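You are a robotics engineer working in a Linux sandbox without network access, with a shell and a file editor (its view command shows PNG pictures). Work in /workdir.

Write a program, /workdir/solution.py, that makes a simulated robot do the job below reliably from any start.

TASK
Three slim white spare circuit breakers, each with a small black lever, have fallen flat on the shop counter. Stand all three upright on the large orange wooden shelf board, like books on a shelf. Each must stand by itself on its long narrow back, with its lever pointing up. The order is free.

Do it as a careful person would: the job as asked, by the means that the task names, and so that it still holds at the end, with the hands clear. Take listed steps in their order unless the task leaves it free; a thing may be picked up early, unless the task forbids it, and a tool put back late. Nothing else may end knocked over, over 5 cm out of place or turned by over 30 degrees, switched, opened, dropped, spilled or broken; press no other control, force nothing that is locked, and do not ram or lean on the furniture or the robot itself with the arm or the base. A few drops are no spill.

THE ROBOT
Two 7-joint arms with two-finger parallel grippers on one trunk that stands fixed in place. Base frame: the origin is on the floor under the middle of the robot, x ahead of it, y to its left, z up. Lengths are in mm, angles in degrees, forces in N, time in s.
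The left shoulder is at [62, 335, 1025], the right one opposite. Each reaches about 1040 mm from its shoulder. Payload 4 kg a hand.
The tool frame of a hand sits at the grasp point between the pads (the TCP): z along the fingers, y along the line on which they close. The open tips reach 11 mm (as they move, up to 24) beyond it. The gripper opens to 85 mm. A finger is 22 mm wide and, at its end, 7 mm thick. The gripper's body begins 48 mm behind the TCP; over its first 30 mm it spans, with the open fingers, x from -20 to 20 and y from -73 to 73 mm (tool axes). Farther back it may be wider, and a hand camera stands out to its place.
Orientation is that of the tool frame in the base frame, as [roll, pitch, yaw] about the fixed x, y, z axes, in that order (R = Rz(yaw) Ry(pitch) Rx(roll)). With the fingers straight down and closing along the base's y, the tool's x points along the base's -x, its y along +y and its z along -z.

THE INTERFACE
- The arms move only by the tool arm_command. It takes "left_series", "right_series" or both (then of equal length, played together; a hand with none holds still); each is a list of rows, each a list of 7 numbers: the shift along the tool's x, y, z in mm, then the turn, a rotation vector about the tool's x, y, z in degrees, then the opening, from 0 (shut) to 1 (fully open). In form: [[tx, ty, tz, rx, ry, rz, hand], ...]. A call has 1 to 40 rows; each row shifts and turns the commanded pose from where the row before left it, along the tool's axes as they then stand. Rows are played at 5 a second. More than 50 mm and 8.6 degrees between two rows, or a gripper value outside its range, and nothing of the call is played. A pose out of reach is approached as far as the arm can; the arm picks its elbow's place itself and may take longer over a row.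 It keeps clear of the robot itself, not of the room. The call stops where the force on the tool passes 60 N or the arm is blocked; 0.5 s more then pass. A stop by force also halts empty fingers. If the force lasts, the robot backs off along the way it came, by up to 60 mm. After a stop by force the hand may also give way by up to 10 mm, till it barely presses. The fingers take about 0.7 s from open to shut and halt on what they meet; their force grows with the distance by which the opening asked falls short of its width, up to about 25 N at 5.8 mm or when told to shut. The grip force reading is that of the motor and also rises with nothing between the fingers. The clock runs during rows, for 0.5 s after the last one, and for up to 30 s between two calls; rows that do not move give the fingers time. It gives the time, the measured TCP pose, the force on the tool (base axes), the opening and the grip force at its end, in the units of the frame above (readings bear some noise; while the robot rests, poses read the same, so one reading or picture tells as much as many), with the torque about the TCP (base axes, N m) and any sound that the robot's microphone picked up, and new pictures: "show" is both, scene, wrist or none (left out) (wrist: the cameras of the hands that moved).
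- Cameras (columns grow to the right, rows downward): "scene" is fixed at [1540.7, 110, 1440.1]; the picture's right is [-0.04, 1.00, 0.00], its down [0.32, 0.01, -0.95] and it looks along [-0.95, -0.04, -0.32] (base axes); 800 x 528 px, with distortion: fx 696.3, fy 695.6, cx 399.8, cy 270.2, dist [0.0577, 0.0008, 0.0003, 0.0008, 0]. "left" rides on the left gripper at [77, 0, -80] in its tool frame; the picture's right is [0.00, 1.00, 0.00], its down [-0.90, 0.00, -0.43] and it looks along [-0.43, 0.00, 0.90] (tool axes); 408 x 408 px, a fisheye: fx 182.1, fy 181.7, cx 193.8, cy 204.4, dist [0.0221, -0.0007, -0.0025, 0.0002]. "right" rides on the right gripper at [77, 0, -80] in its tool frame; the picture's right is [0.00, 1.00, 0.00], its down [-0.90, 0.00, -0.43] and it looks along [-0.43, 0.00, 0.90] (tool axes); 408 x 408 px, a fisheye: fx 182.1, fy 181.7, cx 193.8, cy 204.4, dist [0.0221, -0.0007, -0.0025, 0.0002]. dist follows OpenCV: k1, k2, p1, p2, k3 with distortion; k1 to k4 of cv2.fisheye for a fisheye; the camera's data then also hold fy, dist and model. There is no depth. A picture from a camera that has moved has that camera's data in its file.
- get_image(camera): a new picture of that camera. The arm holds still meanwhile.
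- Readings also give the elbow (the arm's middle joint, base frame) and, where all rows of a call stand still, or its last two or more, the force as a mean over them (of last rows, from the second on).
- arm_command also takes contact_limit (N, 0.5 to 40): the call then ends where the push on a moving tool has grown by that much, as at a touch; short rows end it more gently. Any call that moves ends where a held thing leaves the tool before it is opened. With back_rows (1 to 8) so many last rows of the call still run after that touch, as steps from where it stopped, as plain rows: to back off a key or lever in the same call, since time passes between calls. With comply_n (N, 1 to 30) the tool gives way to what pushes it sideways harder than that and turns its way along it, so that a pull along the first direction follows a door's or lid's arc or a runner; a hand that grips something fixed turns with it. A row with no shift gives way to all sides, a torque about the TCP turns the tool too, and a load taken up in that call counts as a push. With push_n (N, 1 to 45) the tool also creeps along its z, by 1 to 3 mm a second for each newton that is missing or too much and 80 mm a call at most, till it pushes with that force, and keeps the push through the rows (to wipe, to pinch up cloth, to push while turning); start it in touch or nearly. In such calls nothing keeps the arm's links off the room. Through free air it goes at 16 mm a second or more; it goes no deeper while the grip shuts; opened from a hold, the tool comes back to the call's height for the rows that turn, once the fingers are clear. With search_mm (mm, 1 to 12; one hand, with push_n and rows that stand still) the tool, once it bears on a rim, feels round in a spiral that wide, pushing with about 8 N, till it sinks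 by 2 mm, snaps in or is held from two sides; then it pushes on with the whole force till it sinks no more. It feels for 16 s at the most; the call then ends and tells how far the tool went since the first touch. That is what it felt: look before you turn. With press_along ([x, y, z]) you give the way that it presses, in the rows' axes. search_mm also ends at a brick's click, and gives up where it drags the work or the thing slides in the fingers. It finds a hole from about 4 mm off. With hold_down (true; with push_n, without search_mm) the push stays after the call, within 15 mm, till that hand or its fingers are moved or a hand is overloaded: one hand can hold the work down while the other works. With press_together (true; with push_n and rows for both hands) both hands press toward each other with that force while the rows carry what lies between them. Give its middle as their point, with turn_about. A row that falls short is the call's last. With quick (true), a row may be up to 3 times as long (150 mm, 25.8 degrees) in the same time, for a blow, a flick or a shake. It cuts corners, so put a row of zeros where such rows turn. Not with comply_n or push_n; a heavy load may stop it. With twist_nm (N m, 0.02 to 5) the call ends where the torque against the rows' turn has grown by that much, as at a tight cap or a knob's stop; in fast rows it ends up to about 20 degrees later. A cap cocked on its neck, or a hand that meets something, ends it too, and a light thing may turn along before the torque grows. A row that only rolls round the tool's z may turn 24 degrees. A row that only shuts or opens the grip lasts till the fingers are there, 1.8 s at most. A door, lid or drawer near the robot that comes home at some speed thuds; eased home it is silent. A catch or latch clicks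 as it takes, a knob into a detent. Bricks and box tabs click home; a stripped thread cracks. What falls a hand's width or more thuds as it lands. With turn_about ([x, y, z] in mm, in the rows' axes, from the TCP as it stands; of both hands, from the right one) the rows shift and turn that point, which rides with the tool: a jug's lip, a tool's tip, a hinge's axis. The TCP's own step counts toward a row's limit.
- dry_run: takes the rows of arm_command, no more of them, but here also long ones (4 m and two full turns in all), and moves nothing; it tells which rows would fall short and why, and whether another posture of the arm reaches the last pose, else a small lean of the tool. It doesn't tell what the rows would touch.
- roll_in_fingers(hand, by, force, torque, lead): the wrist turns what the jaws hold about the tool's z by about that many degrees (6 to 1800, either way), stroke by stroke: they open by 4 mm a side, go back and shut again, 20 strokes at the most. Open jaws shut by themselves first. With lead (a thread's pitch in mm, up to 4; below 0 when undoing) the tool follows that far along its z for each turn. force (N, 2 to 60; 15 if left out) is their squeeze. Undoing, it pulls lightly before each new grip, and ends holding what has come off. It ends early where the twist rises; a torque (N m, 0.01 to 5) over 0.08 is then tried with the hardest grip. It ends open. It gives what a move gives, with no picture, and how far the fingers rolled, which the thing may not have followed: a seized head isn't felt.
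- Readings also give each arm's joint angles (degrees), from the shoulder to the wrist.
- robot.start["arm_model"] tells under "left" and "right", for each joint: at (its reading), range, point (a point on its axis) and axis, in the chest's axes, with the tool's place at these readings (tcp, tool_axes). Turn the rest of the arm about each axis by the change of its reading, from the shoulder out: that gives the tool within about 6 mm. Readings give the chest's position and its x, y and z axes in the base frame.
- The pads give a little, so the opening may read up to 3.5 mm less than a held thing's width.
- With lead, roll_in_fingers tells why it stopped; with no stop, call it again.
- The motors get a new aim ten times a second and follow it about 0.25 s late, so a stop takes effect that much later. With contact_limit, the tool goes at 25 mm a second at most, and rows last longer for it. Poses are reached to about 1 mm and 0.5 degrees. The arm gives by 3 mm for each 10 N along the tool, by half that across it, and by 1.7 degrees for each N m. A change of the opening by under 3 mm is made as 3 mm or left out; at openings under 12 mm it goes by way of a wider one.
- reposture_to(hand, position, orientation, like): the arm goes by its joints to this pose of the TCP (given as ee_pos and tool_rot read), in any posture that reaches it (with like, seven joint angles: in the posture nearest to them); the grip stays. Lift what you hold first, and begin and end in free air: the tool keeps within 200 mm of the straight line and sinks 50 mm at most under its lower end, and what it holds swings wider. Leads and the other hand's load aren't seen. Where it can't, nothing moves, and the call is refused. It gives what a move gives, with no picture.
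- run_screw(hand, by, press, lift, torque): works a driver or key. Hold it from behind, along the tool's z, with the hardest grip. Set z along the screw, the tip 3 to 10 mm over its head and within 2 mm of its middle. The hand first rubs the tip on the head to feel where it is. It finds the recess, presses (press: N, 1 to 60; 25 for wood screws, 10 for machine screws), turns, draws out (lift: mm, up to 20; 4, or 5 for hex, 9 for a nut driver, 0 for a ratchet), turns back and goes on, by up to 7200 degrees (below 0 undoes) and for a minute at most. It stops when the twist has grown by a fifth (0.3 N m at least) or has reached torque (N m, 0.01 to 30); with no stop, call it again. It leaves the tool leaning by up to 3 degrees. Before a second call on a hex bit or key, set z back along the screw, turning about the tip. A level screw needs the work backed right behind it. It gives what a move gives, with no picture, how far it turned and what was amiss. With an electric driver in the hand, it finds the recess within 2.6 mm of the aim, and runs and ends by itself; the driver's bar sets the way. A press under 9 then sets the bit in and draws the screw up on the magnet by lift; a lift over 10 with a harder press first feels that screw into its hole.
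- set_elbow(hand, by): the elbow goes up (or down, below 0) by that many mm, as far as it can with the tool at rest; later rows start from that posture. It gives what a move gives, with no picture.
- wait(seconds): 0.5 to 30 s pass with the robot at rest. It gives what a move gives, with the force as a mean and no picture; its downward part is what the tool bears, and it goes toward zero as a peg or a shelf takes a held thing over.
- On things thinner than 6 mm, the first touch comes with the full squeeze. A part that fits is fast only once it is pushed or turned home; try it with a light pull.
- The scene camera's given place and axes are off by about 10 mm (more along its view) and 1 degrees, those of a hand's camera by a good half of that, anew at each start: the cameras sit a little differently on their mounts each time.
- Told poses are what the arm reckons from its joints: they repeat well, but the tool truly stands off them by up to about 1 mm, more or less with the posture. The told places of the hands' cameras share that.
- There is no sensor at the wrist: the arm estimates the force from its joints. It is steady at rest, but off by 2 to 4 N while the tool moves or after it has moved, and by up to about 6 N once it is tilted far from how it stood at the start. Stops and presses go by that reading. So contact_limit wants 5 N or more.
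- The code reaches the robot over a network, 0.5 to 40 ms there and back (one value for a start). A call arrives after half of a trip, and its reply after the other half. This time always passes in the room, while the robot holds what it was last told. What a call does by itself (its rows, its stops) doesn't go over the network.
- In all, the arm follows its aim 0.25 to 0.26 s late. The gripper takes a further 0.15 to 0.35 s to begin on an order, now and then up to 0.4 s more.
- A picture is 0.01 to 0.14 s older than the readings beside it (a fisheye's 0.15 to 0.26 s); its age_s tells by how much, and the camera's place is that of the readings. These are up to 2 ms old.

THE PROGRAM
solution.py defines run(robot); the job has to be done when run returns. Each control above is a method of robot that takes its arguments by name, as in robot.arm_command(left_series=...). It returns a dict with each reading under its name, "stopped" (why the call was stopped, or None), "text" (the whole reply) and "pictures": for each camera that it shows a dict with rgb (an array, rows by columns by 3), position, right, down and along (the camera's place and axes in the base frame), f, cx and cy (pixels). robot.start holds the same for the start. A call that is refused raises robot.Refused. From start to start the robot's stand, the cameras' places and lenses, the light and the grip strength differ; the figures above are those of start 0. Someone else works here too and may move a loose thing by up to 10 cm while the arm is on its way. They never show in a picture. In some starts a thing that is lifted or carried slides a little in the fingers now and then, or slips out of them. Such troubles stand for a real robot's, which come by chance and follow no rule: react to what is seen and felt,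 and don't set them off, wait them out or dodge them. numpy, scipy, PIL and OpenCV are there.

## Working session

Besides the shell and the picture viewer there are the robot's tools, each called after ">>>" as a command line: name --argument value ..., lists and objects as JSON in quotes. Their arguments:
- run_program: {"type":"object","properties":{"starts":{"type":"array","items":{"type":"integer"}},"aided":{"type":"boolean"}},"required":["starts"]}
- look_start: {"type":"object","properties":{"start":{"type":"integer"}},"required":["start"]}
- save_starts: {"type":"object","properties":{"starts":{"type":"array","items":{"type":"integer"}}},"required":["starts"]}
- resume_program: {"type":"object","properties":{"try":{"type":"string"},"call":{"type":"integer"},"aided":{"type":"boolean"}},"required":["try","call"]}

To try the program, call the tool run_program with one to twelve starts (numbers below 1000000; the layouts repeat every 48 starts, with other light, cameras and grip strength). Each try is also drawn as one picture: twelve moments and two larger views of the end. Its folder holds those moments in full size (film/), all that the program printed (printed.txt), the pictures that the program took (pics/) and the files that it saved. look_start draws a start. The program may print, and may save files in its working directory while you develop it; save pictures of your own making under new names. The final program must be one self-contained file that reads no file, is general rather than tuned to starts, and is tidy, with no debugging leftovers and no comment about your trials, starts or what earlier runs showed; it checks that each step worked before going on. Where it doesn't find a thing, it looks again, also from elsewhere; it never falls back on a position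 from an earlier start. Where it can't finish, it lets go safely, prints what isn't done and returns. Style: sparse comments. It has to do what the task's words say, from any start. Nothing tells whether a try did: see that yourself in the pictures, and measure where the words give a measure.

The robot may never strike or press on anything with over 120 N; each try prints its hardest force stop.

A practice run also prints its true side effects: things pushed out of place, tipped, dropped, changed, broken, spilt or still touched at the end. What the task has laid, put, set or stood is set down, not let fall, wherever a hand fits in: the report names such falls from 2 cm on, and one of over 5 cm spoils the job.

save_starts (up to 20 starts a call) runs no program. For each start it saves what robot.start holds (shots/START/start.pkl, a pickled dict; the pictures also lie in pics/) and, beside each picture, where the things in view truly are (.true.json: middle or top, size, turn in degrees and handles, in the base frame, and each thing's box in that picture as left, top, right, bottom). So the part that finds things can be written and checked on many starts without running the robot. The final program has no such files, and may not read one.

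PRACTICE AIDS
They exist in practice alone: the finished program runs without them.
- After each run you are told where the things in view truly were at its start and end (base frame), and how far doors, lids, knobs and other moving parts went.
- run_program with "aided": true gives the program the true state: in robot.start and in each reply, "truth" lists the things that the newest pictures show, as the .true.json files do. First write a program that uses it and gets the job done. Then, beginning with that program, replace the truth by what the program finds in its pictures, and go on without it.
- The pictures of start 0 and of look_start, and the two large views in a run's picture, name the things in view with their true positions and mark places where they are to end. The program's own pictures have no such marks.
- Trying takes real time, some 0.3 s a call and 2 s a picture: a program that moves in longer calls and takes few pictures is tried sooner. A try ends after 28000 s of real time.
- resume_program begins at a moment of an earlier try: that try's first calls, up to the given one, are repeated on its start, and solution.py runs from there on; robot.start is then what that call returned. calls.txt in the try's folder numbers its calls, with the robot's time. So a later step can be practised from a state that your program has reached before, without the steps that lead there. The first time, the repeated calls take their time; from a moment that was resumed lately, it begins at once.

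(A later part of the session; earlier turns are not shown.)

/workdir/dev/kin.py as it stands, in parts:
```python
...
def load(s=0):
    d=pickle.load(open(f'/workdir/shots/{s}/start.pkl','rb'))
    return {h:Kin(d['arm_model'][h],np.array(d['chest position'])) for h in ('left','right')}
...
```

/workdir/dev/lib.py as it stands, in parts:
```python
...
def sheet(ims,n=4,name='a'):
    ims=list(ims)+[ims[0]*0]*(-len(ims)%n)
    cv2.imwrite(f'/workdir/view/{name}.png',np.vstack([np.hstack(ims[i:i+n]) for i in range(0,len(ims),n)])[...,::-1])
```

```bash
cd /workdir; ls -la . dev runs | head -120; cat dev/p1_geometry.py
```

```text
.:
total 40
drwxr-xr-x  8 agent agent 4096 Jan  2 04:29 .
drwxr-xr-x 22 root  root  4096 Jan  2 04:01 ..
drwxr-xr-x  2 agent agent 4096 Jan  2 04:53 dev
drwxr-xr-x  2 agent agent 4096 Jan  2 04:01 pics
drwxr-xr-x 13 agent agent 4096 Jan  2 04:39 runs
drwxr-xr-x 50 agent agent 4096 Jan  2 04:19 shots
-rw-r--r--  1 agent agent 5898 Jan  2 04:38 solution.py
drwxr-xr-x  3 agent agent 4096 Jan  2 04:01 start0
drwxr-xr-x  2 agent agent 4096 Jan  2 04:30 view

dev:
total 76
drwxr-xr-x 2 agent agent 4096 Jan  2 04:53 .
drwxr-xr-x 8 agent agent 4096 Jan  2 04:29 ..
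-rw-r--r-- 1 agent agent 2809 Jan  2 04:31 dims.py
-rw-r--r-- 1 agent agent  956 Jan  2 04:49 fing0.py
-rw-r--r-- 1 agent agent 2564 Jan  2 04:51 fing1.py
-rw-r--r-- 1 agent agent 2361 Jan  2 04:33 handview.py
-rw-r--r-- 1 agent agent 2228 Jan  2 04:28 kin.py
-rw-r--r-- 1 agent agent 1498 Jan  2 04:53 lib.py
-rw-r--r-- 1 agent agent 1059 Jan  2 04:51 mounts.pkl
-rw-r--r-- 1 agent agent 2911 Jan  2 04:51 mounts.py
-rw-r--r-- 1 agent agent 1059 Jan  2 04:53 mounts2.pkl
-rw-r--r-- 1 agent agent 1797 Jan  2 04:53 mounts3.pkl
-rw-r--r-- 1 agent agent  883 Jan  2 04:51 ov.py
-rw-r--r-- 1 agent agent 3835 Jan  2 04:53 p1_geometry.py
-rw-r--r-- 1 agent agent 8840 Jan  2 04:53 p2_vision.py
-rw-r--r-- 1 agent agent  373 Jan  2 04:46 sheet.py
-rw-r--r-- 1 agent agent  976 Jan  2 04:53 t_cal.py

runs:
total 52
drwxr-xr-x 13 agent agent 4096 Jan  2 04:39 .
drwxr-xr-x  8 agent agent 4096 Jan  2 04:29 ..
drwxr-xr-x  3 agent agent 4096 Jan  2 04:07 002_start1
drwxr-xr-x  4 agent agent 4096 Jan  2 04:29 005_start0
drwxr-xr-x  4 agent agent 4096 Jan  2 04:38 006_start1
drwxr-xr-x  4 agent agent 4096 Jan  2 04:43 007_start0
drwxr-xr-x  4 agent agent 4096 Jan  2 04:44 007_start2
drwxr-xr-x  4 agent agent 4096 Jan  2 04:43 007_start21
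drwxr-xr-x  4 agent agent 4096 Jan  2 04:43 007_start3
drwxr-xr-x  4 agent agent 4096 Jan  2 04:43 007_start4
drwxr-xr-x  4 agent agent 4096 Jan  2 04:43 007_start5
drwxr-xr-x  4 agent agent 4096 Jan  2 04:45 007_start6
drwxr-xr-x  4 agent agent 4096 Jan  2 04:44 007_start8
"""Stand three circuit breakers upright, side by side, on the shelf board.

Lengths are in mm, angles in degrees, poses are 4x4 matrices in the base frame.
"""
import itertools

import cv2
import numpy as np
from scipy import ndimage
from scipy.spatial.transform import Rotation

UP = np.array([0.0, 0.0, 1.0])
COUNT = 3

# Breaker frame: origin in the middle of its back, x along it, y across it, z towards the lever.
BREAKER = np.array([[[-40, -9, 0], [40, 9, 45]],
                    [[-22, -9, 45], [22, 9, 65]],
                    [[-9.5, -5.5, 65], [-2.5, 5.5, 71]]], float)
MIDDLE = np.array([0.0, 0.0, 30.0])

OPEN = 85.0
CAMERA_IN_TOOL = ([[0, -0.9025, -0.4305], [1, 0, 0], [0, -0.4305, 0.9025]], [77, 0, -80])


def frame(rotation=np.eye(3), origin=(0, 0, 0)):
    pose = np.eye(4)
    pose[:3, :3], pose[:3, 3] = rotation, origin
    return pose


def turn(axis, degrees):
    return Rotation.from_euler(axis, degrees, degrees=True).as_matrix()


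def shifted(pose, by):
    return frame(pose[:3, :3], pose[:3, 3] + by)


def apply(pose, points):
    return points @ pose[:3, :3].T + pose[:3, 3]


def nudge(vector):
    return frame(Rotation.from_rotvec(vector[3:], degrees=True).as_matrix(), vector[:3])


def unit(vectors):
    return vectors / (np.linalg.norm(vectors, axis=-1, keepdims=True) + 1e-12)


def angle(a, b):
    return np.degrees(np.arccos(np.clip(unit(a) @ unit(b), -1, 1)))


def middle(pose):
    return apply(pose, MIDDLE)


def corners(boxes):
    return np.array([corner for box in boxes for corner in itertools.product(*np.transpose(box))])


def surface(boxes, step):
    """Points all over the faces of the boxes."""
    points = []
    for low, high in boxes:
        ticks = [np.linspace(a, b, int(np.ceil((b - a) / step)) + 1) for a, b in zip(low, high)]
        grid = np.stack(np.meshgrid(*ticks), -1).reshape(-1, 3)
        points.append(grid[((grid == low) | (grid == high)).any(1)])
    return np.vstack(points)


def inside(points, boxes, margin=0.0):
    points = points[..., None, :]
    return ((points > boxes[:, 0] - margin) & (points < boxes[:, 1] + margin)).all(-1).any(-1)


def hidden(eye, points, boxes):
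    """Which points have one of the boxes between them and the eye."""
    ray = (points - eye)[..., None, :]
    ray = np.where(np.abs(ray) < 1e-9, 1e-9, ray)
    a, b = (boxes[:, 0] - eye[..., None, :]) / ray, (boxes[:, 1] - eye[..., None, :]) / ray
    enter, leave = np.minimum(a, b).max(-1), np.maximum(a, b).min(-1)
    return ((enter < leave) & (enter < 0.995) & (leave > 0)).any(-1)


CORNERS = corners(BREAKER)


def resting(rotation, at, level):
    """The breaker's pose with its middle over `at` and its lowest corner on `level`."""
    origin = np.r_[at[:2], 0] - rotation @ MIDDLE
    origin[2] = level - (CORNERS @ rotation[2]).min()
    return frame(rotation, origin)


def finger_tip(opening):
    """How far the finger tips reach beyond the TCP; the fingers swing on links."""
    return 11 + 0.95 * (np.sqrt(57.2 ** 2 - (opening / 2 - 4.9) ** 2) - 43.1)


def finger_boxes(opening):
    half, tip = opening / 2, finger_tip(opening)
    one = np.array([[[-11, half, tip - 38], [11, half + 7, tip]],
                    [[-9, half + 7, tip - 40], [9, half + 14, tip - 6]],
                    [[-20, half, tip - 56], [20, half + 31, tip - 37]],
                    [[-20, half / 2 + 3, -85], [20, half + 31, tip - 56]]])
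    other = one.copy()
    other[:, :, 1] = -one[:, ::-1, 1]
    return np.vstack([one, other, [[[-20, -30, -85], [20, 30, -50]]]])


def hand_points(opening):
    wrist = [[[-46, -34, -260], [46, 34, -82]], [[-34, -46, -260], [34, 46, -82]]]
    cameras = [[[45, -16, -112], [93, 16, -72]], [[35, -45, -152], [90, 45, -125]]]
    return np.vstack([surface(finger_boxes(opening), 11), surface(np.array(wrist + cameras, float), 24)])
```

```bash
cd /workdir; cat dev/p2_vision.py; cat dev/lib.py; cat dev/t_cal.py
```

```text
def breaker_edges():
    """Samples on the breaker's edges: point, the normals of both faces there, and whether it is white."""
    samples = []
    for part, (low, high) in enumerate(BREAKER):
        for axis in range(3):
            i, j = [k for k in range(3) if k != axis]
            count = max(2, int((high[axis] - low[axis]) / 4.4))
            for si, sj, t in itertools.product((-1, 1), (-1, 1), (np.arange(count) + 0.5) / count):
                a, b = si * np.eye(3)[i], sj * np.eye(3)[j]
                point = (low + high) / 2 + (a + b) * ((high - low) / 2 - 0.2)
                point[axis] = low[axis] + t * (high[axis] - low[axis])
                if not inside(point, np.delete(BREAKER, part, 0), 0.5):
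                    samples.append((point, a, b, part < 2))
    return [np.array(column) for column in zip(*samples)]


def finger_edges():
    """Samples on the open fingers: point, edge direction and the way to the brighter side."""
    x, y, z = np.eye(3)
    samples = []
    for side in (-1, 1):
        samples += [([-10.2, 42.6 * side, t], z, -x) for t in np.linspace(-22, 4, 8)]
        samples += [([t, 42.6 * side, 9.3], x, z) for t in np.linspace(-8, 7, 5)]
        samples += [([11, t * side, 7.1], y, z) for t in (43.5, 45, 46.5)]
        for hole, t in itertools.product(([17.1, 31.0, -58.0], [17.1, 25.2, -64.9]), np.arange(6) * np.pi / 3):
            out = y * np.cos(t) + z * np.sin(t)
            samples.append((np.multiply(hole, [1, side, 1]) + 0.95 * out, np.cross(x, out), out))
    return [np.array(column, float) for column in zip(*samples)]


EDGE_POINTS, EDGE_A, EDGE_B, EDGE_WHITE = breaker_edges()
FACE_POINTS = surface(BREAKER[:1] + [[5, -0.1, 5], [-5, 0.1, -5]], 9)
FACE_POINTS = FACE_POINTS[np.abs(FACE_POINTS[:, 1]) > 9]


def lookup(image, pixels):
    pixels = np.asarray(pixels, np.float32)
    maps = pixels.reshape(-1, pixels.shape[-2], 2)
    return cv2.remap(image, maps, None, cv2.INTER_LINEAR).reshape(pixels.shape[:-1] + image.shape[2:])


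class View:
    """One picture of a hand's fisheye camera."""

    def __init__(self, picture, tool, mount, opening):
        self.picture, self.tool, self.fingers = picture, tool, finger_boxes(opening)
        self.camera = tool @ mount
        self.eye = self.camera[:3, 3]
        self.rgb = picture["rgb"].astype(np.float32)
        # Without red, white stands out against the orange board as well.
        grey = cv2.GaussianBlur(self.rgb[..., 1:].mean(2), (0, 0), 0.8)
        self.grey = grey / np.percentile(grey[60:260, 60:340], 75)
        self.slope = np.dstack(np.gradient(self.grey)[::-1]) / 0.012
        self.direction = self.slope / (np.linalg.norm(self.slope, axis=2, keepdims=True) + 1)

    def project(self, points):
        local = (points - self.eye) @ self.camera[:3, :3]
        radius = np.hypot(local[..., 0], local[..., 1]) + 1e-9
        theta = np.arctan2(radius, local[..., 2])
        k, p = self.picture["dist"], self.picture
        bent = theta * np.polyval([*k[::-1], 1], np.minimum(theta, 1.4) ** 2)
        return local[..., :2] * (bent / radius)[..., None] * [p["f"], p["fy"]] + [p["cx"], p["cy"]]

    def sees(self, points, others=()):
        pixels = self.project(points)
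        seen = np.linalg.norm(pixels - [self.picture["cx"], self.picture["cy"]], axis=-1) < 1.06 * self.picture["f"]
        for pose, boxes in [(self.tool, self.fingers)] + [(pose, BREAKER) for pose in others]:
            back = np.linalg.inv(pose)
            seen &= ~hidden(apply(back, self.eye), apply(back, points), boxes)
        return seen

    def normals(self, points, along, brighter):
        """Pixels of edge samples, the picture's normals there towards the brighter side, and pixels per mm."""
        pixels = self.project(points)
        tangent = (self.project(points + 0.1 * along) - pixels) * 10
        normal = unit(tangent[..., ::-1] * [-1, 1])
        side = ((self.project(points + 0.1 * brighter) - pixels) * normal).sum(-1, keepdims=True)
        return pixels, normal * np.where(side < 0, -1, 1), np.linalg.norm(tangent, axis=-1)

    def outlines(self, poses, others=()):
        """For each pose of a breaker: edge points, pixels, normals, weights (0 if unseen), outline or crease."""
        rotations, origins = poses[:, :3, :3], poses[:, None, :3, 3]
        eye = (self.eye - origins) @ rotations
        sight = unit(eye - EDGE_POINTS)
        see_a, see_b = (sight * EDGE_A).sum(-1) > 0.1, (sight * EDGE_B).sum(-1) > 0.1
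        inward = np.where(see_a[..., None], -EDGE_B, -EDGE_A) * np.where(EDGE_WHITE, 1, -1)[:, None]
        to_world = rotations.transpose(0, 2, 1)
        points = EDGE_POINTS @ to_world + origins
        seen = (see_a | see_b) & ~hidden(eye, EDGE_POINTS, BREAKER + [[0.6], [-0.6]]) & self.sees(points, others)
        pixels, normal, scale = self.normals(points, np.cross(EDGE_A, EDGE_B) @ to_world, inward @ to_world)
        outline = see_a != see_b
        weight = seen * scale * np.where(outline, 1.0, 0.6 * EDGE_WHITE)
        return points, pixels, normal, weight, outline

    def agreement(self, poses, others=()):
        """How well the picture's edges bear out each pose, from 0 to 1."""
        _, pixels, normal, weight, outline = self.outlines(poses, others)
        best = np.zeros(weight.shape)
        for step in (-0.7, 0, 0.7):
            along = (lookup(self.direction, pixels + step * normal) * normal).sum(-1)
            best = np.maximum(best, np.maximum(along, -along * np.where(outline, 0.5, 1)))
        return (best * weight).sum(1) / (weight.sum(1) + 1e-6)

    def fit(self, edges, pose, axes, sigma, spans):
        """Moves a model onto the picture's edges; sigma tells how freely it shifts along and turns about the axes."""
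        change, back, sigma = np.zeros(6), np.linalg.inv(axes), np.maximum(sigma, 1e-4)
        for span in spans:
            moved = axes @ nudge(change) @ back
            points, pixels, normal, weight, outline = edges(moved @ pose)
            if len(points) < 8:
                break
            steps = np.arange(-span, span + 0.01, 0.2)
            slope = (lookup(self.slope, pixels[:, None] + steps[:, None] * normal[:, None]) * normal[:, None]).sum(-1)
            slope = np.maximum(slope, -slope * np.where(outline, 0.3, 1)[:, None])
            peak = np.zeros(slope.shape, bool)
            peak[:, 1:-1] = (slope[:, 1:-1] >= slope[:, :-2]) & (slope[:, 1:-1] >= slope[:, 2:])
            strength = peak * slope / (slope + 2)
            pick = (strength * np.exp(-0.5 * (steps / span) ** 2)).argmax(1)
            miss, trust = steps[pick], strength[np.arange(len(pick)), pick] * weight / weight.mean()
            still = apply(back @ np.linalg.inv(moved), points)
            jacobian = np.stack([((self.project(apply(axes @ nudge(change + 0.05 * e), still)) - pixels)
                                  * normal).sum(1) / 0.05 for e in np.eye(6)], 1)
            step = np.zeros(6)
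            for _ in range(5):
                w = trust / (1 + ((miss - jacobian @ step) / (0.2 + 0.2 * span)) ** 2) / 0.5 ** 2
                step = np.linalg.solve(jacobian.T @ (w[:, None] * jacobian) + np.diag(sigma ** -2.0),
                                       jacobian.T @ (w * miss) - change / sigma ** 2)
            change += step
        return axes @ nudge(change) @ back @ pose

    def fit_breaker(self, pose, sigma, others=(), spans=(4, 3, 2, 1.5), axes=None):
        def edges(at):
            columns = [column[0] for column in self.outlines(at[None], others)]
            return [column[columns[3] > 0] for column in columns]

        return self.fit(edges, pose, frame(origin=middle(pose)) if axes is None else axes, sigma, spans)


def calibrate(pictures):
    """The camera's true pose in the tool frame, from the open fingers in its own pictures."""
    told = frame(Rotation.from_matrix(CAMERA_IN_TOOL[0]).as_matrix(), CAMERA_IN_TOOL[1])
    view = View(dict(pictures[0], rgb=np.mean([p["rgb"] for p in pictures], 0)), np.eye(4), told, OPEN)
    points, along, brighter = finger_edges()

    def edges(at):
        moved = apply(at, points)
        return (moved, *view.normals(moved, along, brighter)[:2], np.ones(len(points)), np.ones(len(points), bool))

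    def agreement(shifts):
        pixels, normal, _ = view.normals(points + shifts[:, None], along, brighter)
        return (lookup(view.direction, pixels) * normal).sum(-1).mean(-1)

    shifts = np.array(list(itertools.product(np.arange(-21, 21.1, 1.4), repeat=3)))
    best = shifts[np.argsort(-agreement(shifts))[:8]]
    fits = [view.fit(edges, frame(origin=shift), told, [8, 8, 8, 0.8, 0.8, 0.8], (3, 3, 2, 2, 1.5, 1)) for shift in best]
    scores = [(lookup(view.direction, e[1]) * e[2]).sum(-1).mean() for e in map(edges, fits)]
    return np.linalg.inv(fits[np.argmax(scores)]) @ told, max(scores)


import pickle,glob,sys,time
exec(open('/workdir/dev/p1_geometry.py').read()); exec(open('/workdir/dev/p2_vision.py').read())
np.set_printoptions(precision=2,suppress=True,linewidth=170)
TOLD=frame(Rotation.from_matrix(CAMERA_IN_TOOL[0]).as_matrix(),CAMERA_IN_TOOL[1])
def mvec(m): return np.r_[m[:3,3]-TOLD[:3,3],Rotation.from_matrix(TOLD[:3,:3].T@m[:3,:3]).as_rotvec(degrees=True)]
def truepose(t):
    if t['tilt']>88 and t['tilt']<92 and t['foot_top_z'][0] in (1060,1092):
        H=turn('z',t['yaw'])[:,0]; return frame(np.c_[np.cross(UP,H),UP,H],np.array(t['centre'])-36*H)
    if t['tilt']<2:
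        T=-turn('z',t['yaw'])[:,0]; return frame(np.c_[np.cross(T,UP),T,UP],np.array(t['centre'])-36*UP)
def draw(view,poses,centre=None,half=55,size=385,others=()):
    c=(view.project(middle(poses[0])) if centre is None else np.array(centre)).astype(int)-half; k=size/2/half
    im=cv2.warpAffine(view.picture['rgb'].astype('u1'),np.array([[k,0,(.5-c[0])*k-.5],[0,k,(.5-c[1])*k-.5]]),(size,size),flags=cv2.INTER_CUBIC)
    im=cv2.convertScaleAbs(im,alpha=1.3,beta=-10)
    for p,col in zip(poses,[(255,0,0),(0,255,0),(0,80,255),(255,255,0),(255,0,255)]*4):
        _,u,n,w,o=view.outlines(p[None],others)
        for a in u[0][w[0]>0]: cv2.circle(im,tuple(((a-c+.5)*k).astype(int)),1,col,-1)
    return im
def sheet(ims,n=4,name='a'):
    ims=list(ims)+[ims[0]*0]*(-len(ims)%n)
    cv2.imwrite(f'/workdir/view/{name}.png',np.vstack([np.hstack(ims[i:i+n]) for i in range(0,len(ims),n)])[...,::-1])
exec(open('dev/lib.py').read())
M=pickle.load(open('dev/mounts2.pkl','rb')); out={}
for f in M:
    L=pickle.load(open(f,'rb')); t0=time.time()
    m,s=calibrate([e['pic'] for e in L[:3]]); out[f]=m
    m1,s1=calibrate([L[2]['pic']])
    errs={}
    for e in L[1:]:
        if e['name'] in('survey1','hoverH','afterH','hoverN'):
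            B=[t for t in e['truth'] if 'breaker' in t['name'] and truepose(t) is not None]
            if not B: continue
            t=min(B,key=lambda t:np.linalg.norm(t['centre']-e['tool'][:3,3])); P=truepose(t)
            v=View(e['pic'],e['tool'],m,e['width']); Q=v.fit_breaker(P,[10,10,10,0,0,10]); errs.setdefault(e['name'],[]).append(np.r_[middle(Q)-middle(P),v.agreement(Q[None])])
    print(f[9:-8],mvec(m)-M[f],'%.2f'%s,'single %.1f %.2f'%(np.abs(mvec(m1)-mvec(m))[:3].max(),s1),'%.1fs'%(time.time()-t0))
    print('      ',*[f'{k} {np.round(np.median(v,0),1)}' for k,v in errs.items()])
pickle.dump(out,open('dev/mounts3.pkl','wb'))
```

```bash
cd /workdir; cat solution.py; cat dev/kin.py
```

```text
import numpy as np, pickle
from scipy.spatial.transform import Rotation as Rot
UP=np.array([0,0,1.])
def frame(R,p):
    M=np.eye(4);M[:3,:3]=R;M[:3,3]=p;return M
def rz(a): return Rot.from_euler('z',a,degrees=True).as_matrix()
DOWN=np.diag([1.,-1,-1])
def tool(az,tilt): return rz(az)@Rot.from_euler('y',-tilt,degrees=True).as_matrix()@DOWN
def shifted(M,d): return frame(M[:3,:3],M[:3,3]+d)
def split(R):
    z=R[:,2]; a=np.cross(-UP,z); s=np.linalg.norm(a); w=a/max(s,1e-9)*np.arctan2(s,-z[2])
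    x=Rot.from_rotvec(-w).apply(R[:,0]); return np.r_[w[:2],(np.arctan2(x[1],x[0])+2.7)%(2*np.pi)-2.7]
def join(v): return Rot.from_rotvec([v[0],v[1],0]).as_matrix()@rz(np.degrees(v[2]))@DOWN
def blend(A,B,t): 
    return frame(join(split(A[:3,:3])*(1-t)+split(B[:3,:3])*t),A[:3,3]*(1-t)+B[:3,3]*t)
def tip(w): return 11+np.sqrt(57.15**2-(37.6-(85-w)/2)**2)-43.0-0.6*(85-w)/40
def run(robot):
    st={'r':robot.start,'truth':robot.start['truth']}
    log=[]
    def pose():
        r=st['r']; return frame(Rot.from_euler('xyz',r['right_tool_rot'],degrees=True).as_matrix(),r['right_ee_pos'])
    def go(goals,w,mm=30,deg=7,name='',**kw):
        if not isinstance(goals,list): goals=[goals]
        P=[pose()]
        for G in goals:
            A=P[-1]; n=int(max(1,np.ceil(np.linalg.norm(G[:3,3]-A[:3,3])/mm),np.ceil(np.degrees(np.linalg.norm(split(G[:3,:3])-split(A[:3,:3])))/deg)))
            P+=[blend(A,G,(i+1)/n) for i in range(n)]
        rows=[]
        for A,B in zip(P,P[1:]):
            D=np.linalg.inv(A)@B; rows.append([*D[:3,3],*Rot.from_matrix(D[:3,:3]).as_rotvec(degrees=True),w/85])
        for i in range(0,len(rows),40):
            r=st['r']=robot.arm_command(right_series=rows[i:i+40],**kw)
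            if r['stopped']: break
        E=pose(); extra=[l for l in r['text'].split('\n') if not l.startswith(('left_','right_','chest','clock','right joints','stopped'))]
        print(f"{r['clock']:.1f} {name}",np.round(E[:3,3],1),'err',np.round(E[:3,3]-P[-1][:3,3],1),np.round(np.degrees(Rot.from_matrix(E[:3,:3]@P[-1][:3,:3].T).magnitude()),1),'q',np.round(r['right_joint angles']).astype(int),'w',r['right_grip_width'],r['right_grip_force'],'F',r['right_force'],(r['stopped'] or '').replace('the force on the tool changed by as much as was asked; the commanded pose now lies on the row','touch')[:130],*extra)
        return r
    def look(name,cam='right'):
        r=robot.get_image(camera=cam); log.append(dict(name=name,pic=r['pictures'][cam],truth=r['truth'],tool=pose(),width=st['r']['right_grip_width']))
        pickle.dump(log,open('log.pkl','wb'))
        B=[t for t in r['truth'] if 'breaker' in t['name']]
        p=pose()[:3,3]; B.sort(key=lambda t:np.linalg.norm(np.array(t['centre'])-p))
        if B: print('    ',name,B[0]['centre'],B[0]['yaw'],B[0]['tilt'],B[0]['foot_top_z'])
        return B
    def flat(t):
        H=rz(t['yaw'])[:,0]; return frame(np.c_[np.cross(UP,H),UP,H],np.array(t['centre'])-36*H)
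    def grasp(z,x,p): return frame(np.c_[x,np.cross(z,x),z],p)
    a=np.radians(45); z=np.array([np.sin(a),-np.cos(a),0]); x=np.array([np.cos(a),np.sin(a),0])
    GH=grasp(z,x,np.array([14,-6.5,32.5])-tip(65)*z+11*x)
    a=np.radians(30); z=np.array([0,-np.cos(a),-np.sin(a)]); x=np.array([0,-np.sin(a),np.cos(a)])
    GN=grasp(z,x,np.array([0,-6.5,47.5+22*np.cos(a)])-tip(44)*z-11*x)
    board=[t for t in st['truth'] if 'board' in t['name']][0]
    robot.arm_command(left_series=[[0,35,0,0,0,0,1]]*6)
    S1=frame(tool(0,25),[580,-220,1280]); S2=frame(tool(30,35),[620,-50,1280])
    go([frame(tool(90,15),[450,-250,1260]),S1],85,name='survey'); look('survey1')
    go(S2,85,name='survey'); look('survey2')
    stage=None
    for k in range(3):
      for attempt in range(3):
        go(S1,85,name='survey'); B=look('survey1')
        B=[t for t in B if t['tilt']>80 and t['centre'][2]<1072]
        if not B: break
        t=min(B,key=lambda t:np.hypot(t['centre'][0]-62,t['centre'][1]+335))
        if stage is None: stage=dict(centre=[t['centre'][0]+30,t['centre'][1]+30,1069],yaw=-115)
        for _ in range(3):
            G=flat(t)@GH; go(shifted(G,[-15,0,50]),85,name='hoverH'); t2=look('hoverH')[0]
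            same=t2['centre']==t['centre']; t=t2
            if same: break
        go(G,85,mm=12,name='down',contact_limit=10); go(G,0,name='close')
        go(shifted(G,[0,0,20]),0,mm=8,name='lift'); look('liftH')
        G=flat(stage)@GH; r=go(shifted(G,[0,0,20]),0,mm=20,deg=5,name='carry')
        if r['right_grip_width']<30 or r['stopped']:
            look('lost'); go(shifted(pose(),[0,0,50]),85); continue
        look('carryH')
        go(shifted(G,[0,0,-3]),0,mm=3,name='set',contact_limit=6); go(pose(),85,name='open'); go(shifted(G,[0,0,60]),85,name='up'); t=look('afterH')[0]
        if t['tilt']<80: continue
        for _ in range(3):
            G=flat(t)@GN; go(shifted(G,[0,0,45]),85,name='hoverN'); t2=look('hoverN')[0]
            same=t2['centre']==t['centre']; t=t2
            if same: break
        go(pose(),62,name='narrow'); go(G,62,mm=12,name='down',contact_limit=10); go(G,0,name='close'); look('gripN')
        go(shifted(G,[0,0,30]),0,mm=8,name='lift'); look('liftN')
        d=-rz(board['yaw'])[:,0]; c=np.array(board['centre'])+d*(-195+125-40*k)+[0,0,8]
        P=frame(np.c_[np.cross(-d,UP),-d,UP],c)@GN
        A=pose(); Bp=shifted(P,[0,0,12]-30*d); M=blend(A,Bp,.55); M[:3,3]=[stage['centre'][0]+140,stage['centre'][1]+200,1175]
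        r=go([M,Bp,shifted(P,[0,0,12])],0,mm=20,deg=5,name='carry')
        if r['right_grip_width']<30 or r['stopped']:
            look('lost'); go(shifted(pose(),[0,0,60]),85); continue
        look('carryN')
        go(shifted(P,[0,0,-5]),0,mm=2,name='set',contact_limit=6); look('setN'); go(pose(),70,name='open')
        go(shifted(pose(),-50*P[:3,2]+[0,0,20]),85,name='back'); look('afterN')
        break
    go(S2,85,name='survey'); look('end'); look('end','scene')
import numpy as np, pickle
from scipy.spatial.transform import Rotation as Rot
class Kin:
    def __init__(s, m, chest):
        s.at=np.array(m['at']); s.rng=np.array(m['range']); s.pt=np.array(m['point'])+chest
        s.ax=np.array(m['axis']); s.ax/=np.linalg.norm(s.ax,axis=1)[:,None]
        s.tcp=np.array(m['tcp'])+chest; s.R=Rot.from_matrix(np.array(m['tool_axes']).T).as_matrix()
    def fk(s,q):
        R=np.eye(3); t=np.zeros(3); P=[];A=[]
        Rs=Rot.from_rotvec(s.ax*np.radians(q-s.at)[:,None]).as_matrix()
        for i in range(7):
            P.append(R@s.pt[i]+t); A.append(R@s.ax[i])
            t=t+R@(s.pt[i]-Rs[i]@s.pt[i]); R=R@Rs[i]
        return R@s.tcp+t, R@s.R, np.array(P), np.array(A)
    def ik(s,p,R,q,it=60):
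        q=np.array(q,float)
        for _ in range(it):
            p0,R0,P,A=s.fk(q)
            e=np.r_[(p-p0)/300,Rot.from_matrix(R@R0.T).as_rotvec()]
            if np.linalg.norm(e)<1e-3: return q,True
            J=np.vstack([np.cross(A,p0-P).T/300,A.T])
            d=J.T@np.linalg.solve(J@J.T+1e-3*np.eye(6),e)
            d*=min(1,0.3/np.abs(d).max())
            q=np.clip(q+np.degrees(d),s.rng[:,0]+2,s.rng[:,1]-2)
        return q,False
def load(s=0):
    d=pickle.load(open(f'/workdir/shots/{s}/start.pkl','rb'))
    return {h:Kin(d['arm_model'][h],np.array(d['chest position'])) for h in ('left','right')}
def tool(az,tilt,camtop=True):
    a,t=np.radians([az,tilt]); h=np.array([np.cos(a),np.sin(a),0]); u=np.array([0,0,1.])
    z=h*np.sin(t)-u*np.cos(t); x=h*np.cos(t)+u*np.sin(t)
    if not camtop: x=-x
    return np.c_[x,np.cross(z,x),z]
if __name__=='__main__':
    K=load()['right']
    def t(name,p,R):
        best=None
        for q7 in (-120,0,120):
            q,ok=K.ik(np.array(p,float),R,[0,40,0,50,0,60,q7])
            if ok: best=q;break
        print(name,p,None if best is None else np.round(best))
    for p in [(650,-306,1085),(750,-266,1085),(800,-266,1085),(850,-126,1085)]:
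        t('vertical',p,tool(0,0)); t('nose45',p,tool(90,45)); t('nose25 low',p,tool(90,25,False))
        for tl in (30,45): t(f'H{tl}',p,tool(0,tl))
    for p in [(700,190,1155),(750,250,1155),(700,300,1155)]:
        for tl in (55,65,75): t(f'place{tl}',p,tool(50,tl))
```

View /workdir/start0/pics/000_scene.png

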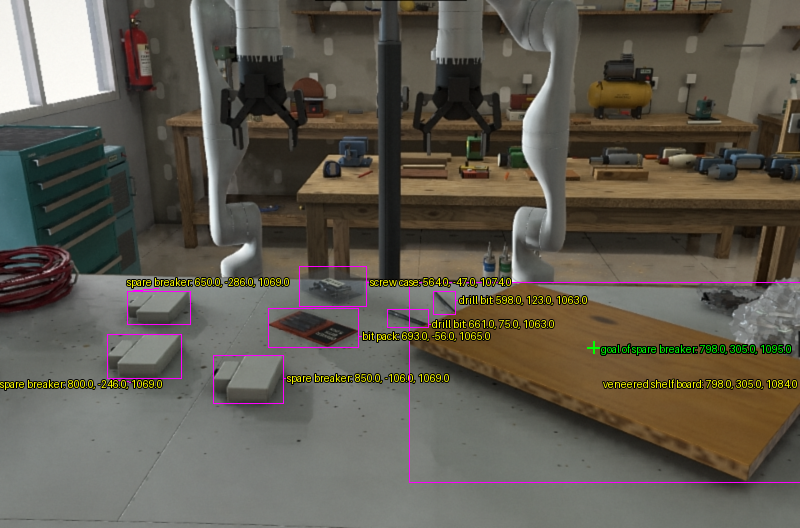

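```bash
cd /workdir; cat > dev/t0.py <<'E'
exec(open('dev/lib.py').read())
L=pickle.load(open('runs/007_start0/log.pkl','rb'))
print([e['name'] for e in L])
ims=[cv2.resize(e['pic']['rgb'].astype('u1'),(512,512),interpolation=cv2.INTER_CUBIC) for e in L if e['name'] in('survey1','survey2','hoverH','carryH','hoverN','carryN')][:7]
ims=ims[:2]+ims[3:]
sheet(ims,3)
for t in L[0]['truth']+L[1]['truth']: print({k:v for k,v in t.items() if k in('name','centre','size','yaw','tilt','foot_top_z')})
print({k:v for k,v in L[0]['pic'].items() if k!='rgb'})
E
python3 dev/t0.py; python3 - <<'E'
import pickle
d=pickle.load(open('/workdir/shots/0/start.pkl','rb'))
print(d.keys()); print(d['arm_model'])
E
```

```text
['survey1', 'survey2', 'survey1', 'hoverH', 'liftH', 'carryH', 'afterH', 'hoverN', 'gripN', 'liftN', 'carryN', 'setN', 'afterN', 'survey1', 'hoverH', 'hoverH', 'hoverH', 'liftH', 'carryH', 'afterH', 'hoverN', 'gripN', 'liftN', 'carryN', 'setN', 'afterN', 'survey1', 'hoverH', 'liftH', 'carryH', 'afterH', 'hoverN', 'gripN', 'liftN', 'carryN', 'setN', 'afterN', 'end', 'end']
{'name': 'spare breaker', 'centre': [850.0, -106.0, 1069.0], 'size': [18.0, 80.0, 72.0], 'yaw': -90.0, 'tilt': 90, 'foot_top_z': [1060.0, 1078.0]}
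{'name': 'veneered shelf board', 'centre': [798.0, 305.0, 1084.0], 'size': [390.0, 250.0, 16.0], 'yaw': -130.0, 'tilt': 0, 'foot_top_z': [1076.0, 1092.0]}
{'name': 'spare breaker', 'centre': [800.0, -246.0, 1069.0], 'size': [18.0, 80.0, 72.0], 'yaw': -90.0, 'tilt': 90, 'foot_top_z': [1060.0, 1078.0]}
{'name': 'spare breaker', 'centre': [650.0, -286.0, 1069.0], 'size': [18.0, 80.0, 72.0], 'yaw': -90.0, 'tilt': 90, 'foot_top_z': [1060.0, 1078.0]}
{'name': 'screw case', 'centre': [564.0, -47.0, 1074.0], 'size': [85.0, 60.0, 28.0], 'yaw': -130.0, 'tilt': 0, 'foot_top_z': [1060.0, 1088.0]}
{'name': 'bit pack', 'centre': [693.0, -56.0, 1065.0], 'size': [110.0, 60.0, 10.0], 'yaw': -125.0, 'tilt': 0, 'foot_top_z': [1060.0, 1069.0]}
{'name': 'screw bag', 'centre': [589.0, 532.0, 1080.0], 'size': [110.0, 70.0, 40.0], 'yaw': -125.0, 'tilt': 0, 'foot_top_z': [1060.0, 1100.0]}
{'name': 'wire coil', 'centre': [595.0, -525.0, 1085.0], 'size': [195.0, 195.0, 50.0], 'yaw': -70.0, 'tilt': 0, 'foot_top_z': [1060.0, 1110.0]}
{'name': 'drill bit', 'centre': [661.0, 75.0, 1063.0], 'size': [90.0, 6.0, 5.0], 'yaw': -130.0, 'tilt': 0, 'foot_top_z': [1060.0, 1065.0]}
{'name': 'drill bit', 'centre': [598.0, 123.0, 1063.0], 'size': [90.0, 6.0, 5.0], 'yaw': -160.0, 'tilt': 0, 'foot_top_z': [1060.0, 1065.0]}
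{'name': 'spare breaker', 'centre': [850.0, -106.0, 1069.0], 'size': [18.0, 80.0, 72.0], 'yaw': -90.0, 'tilt': 90, 'foot_top_z': [1060.0, 1078.0]}
{'name': 'veneered shelf board', 'centre': [798.0, 305.0, 1084.0], 'size': [390.0, 250.0, 16.0], 'yaw': -130.0, 'tilt': 0, 'foot_top_z': [1076.0, 1092.0]}
{'name': 'spare breaker', 'centre': [800.0, -246.0, 1069.0], 'size': [18.0, 80.0, 72.0], 'yaw': -90.0, 'tilt': 90, 'foot_top_z': [1060.0, 1078.0]}
{'name': 'spare breaker', 'centre': [650.0, -286.0, 1069.0], 'size': [18.0, 80.0, 72.0], 'yaw': -90.0, 'tilt': 90, 'foot_top_z': [1060.0, 1078.0]}
{'name': 'screw case', 'centre': [564.0, -47.0, 1074.0], 'size': [85.0, 60.0, 28.0], 'yaw': -130.0, 'tilt': 0, 'foot_top_z': [1060.0, 1088.0]}
{'name': 'bit pack', 'centre': [693.0, -56.0, 1065.0], 'size': [110.0, 60.0, 10.0], 'yaw': -125.0, 'tilt': 0, 'foot_top_z': [1060.0, 1069.0]}
{'name': 'drill bit', 'centre': [661.0, 75.0, 1063.0], 'size': [90.0, 6.0, 5.0], 'yaw': -130.0, 'tilt': 0, 'foot_top_z': [1060.0, 1065.0]}
{'name': 'drill bit', 'centre': [598.0, 123.0, 1063.0], 'size': [90.0, 6.0, 5.0], 'yaw': -160.0, 'tilt': 0, 'foot_top_z': [1060.0, 1065.0]}
{'name': 'screw bag', 'centre': [589.0, 532.0, 1080.0], 'size': [110.0, 70.0, 40.0], 'yaw': -125.0, 'tilt': 0, 'foot_top_z': [1060.0, 1100.0]}
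{'position': array([ 616.3, -219.5, 1386.1]), 'right': array([-0., -1., -0.]), 'down': array([-1.  ,  0.  ,  0.01]), 'along': array([-0.01,  0.  , -1.  ]), 'f': 182.1, 'cx': 193.8, 'cy': 204.4, 'fy': 181.7, 'dist': array([ 0.02, -0.  , -0.  ,  0.  ]), 'model': 'fisheye', 'age_s': 0.205}
dict_keys(['stopped', 'text', 'clock', 'left_ee_pos', 'left_tool_rot', 'left_force', 'left_wrist_torque', 'left_grip_width', 'left_grip_force', 'left_joint angles', 'left_elbow', 'right_ee_pos', 'right_tool_rot', 'right_force', 'right_wrist_torque', 'right_grip_width', 'right_grip_force', 'right_joint angles', 'right_elbow', 'chest position', 'chest axes', 'pictures', 'arm_model'])
{'left': {'at': [24.48, 7.83, -11.01, 61.11, 1.64, 111.32, 145.29], 'range': [[-175.0, 175.0], [-126.0, 126.0], [-175.0, 175.0], [2.0, 145.0], [-175.0, 175.0], [-117.0, 117.0], [-175.0, 175.0]], 'point': [[60.0, 330.0, -128.4], [62.2, 334.9, 0.0], [90.9, 328.8, 208.4], [113.3, 311.8, 417.0], [269.2, 195.6, 492.5], [350.2, 139.1, 530.8], [349.8, 139.3, 363.4]], 'axis': [[0.0, 0.0, -1.0], [0.4143, 0.9101, 0.0], [0.1239, -0.0564, 0.9907], [0.5789, 0.815, -0.026], [0.7655, -0.5322, 0.3616], [0.5706, 0.8212, 0.0007], [-0.0014, 0.0018, -1.0]], 'slides': [False, False, False, False, False, False, False], 'tcp': [349.7, 139.5, 221.3], 'tool_axes': [[-1.0, 0.0014, 0.0014], [0.0014, 1.0, 0.0018], [-0.0014, 0.0018, -1.0]]}, 'right': {'at': [27.13, 0.14, -0.02, 69.18, 0.0, 110.65, 152.85], 'range': [[-175.0, 175.0], [-126.0, 126.0], [-175.0, 175.0], [2.0, 145.0], [-175.0, 175.0], [-117.0, 117.0], [-175.0, 175.0]], 'point': [[60.0, -330.0, -128.4], [62.5, -334.8, 0.0], [65.8, -340.2, 210.4], [63.4, -334.3, 420.8], [234.0, -239.7, 494.4], [322.1, -194.3, 531.8], [322.0, -194.1, 364.3]], 'axis': [[0.0, 0.0, 1.0], [-0.456, 0.89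, 0.0], [-0.0021, -0.0011, -1.0], [-0.4564, 0.8898, 0.0], [-0.8325, -0.4269, -0.3531], [-0.4564, 0.8898, 0.0], [-0.0004, -0.0002, 1.0]], 'slides': [False, False, False, False, False, False, False], 'tcp': [322.1, -194.0, 222.3], 'tool_axes': [[-1.0, -0.0001, -0.0004], [-0.0001, 1.0, 0.0002], [0.0004, 0.0002, -1.0]]}}
```

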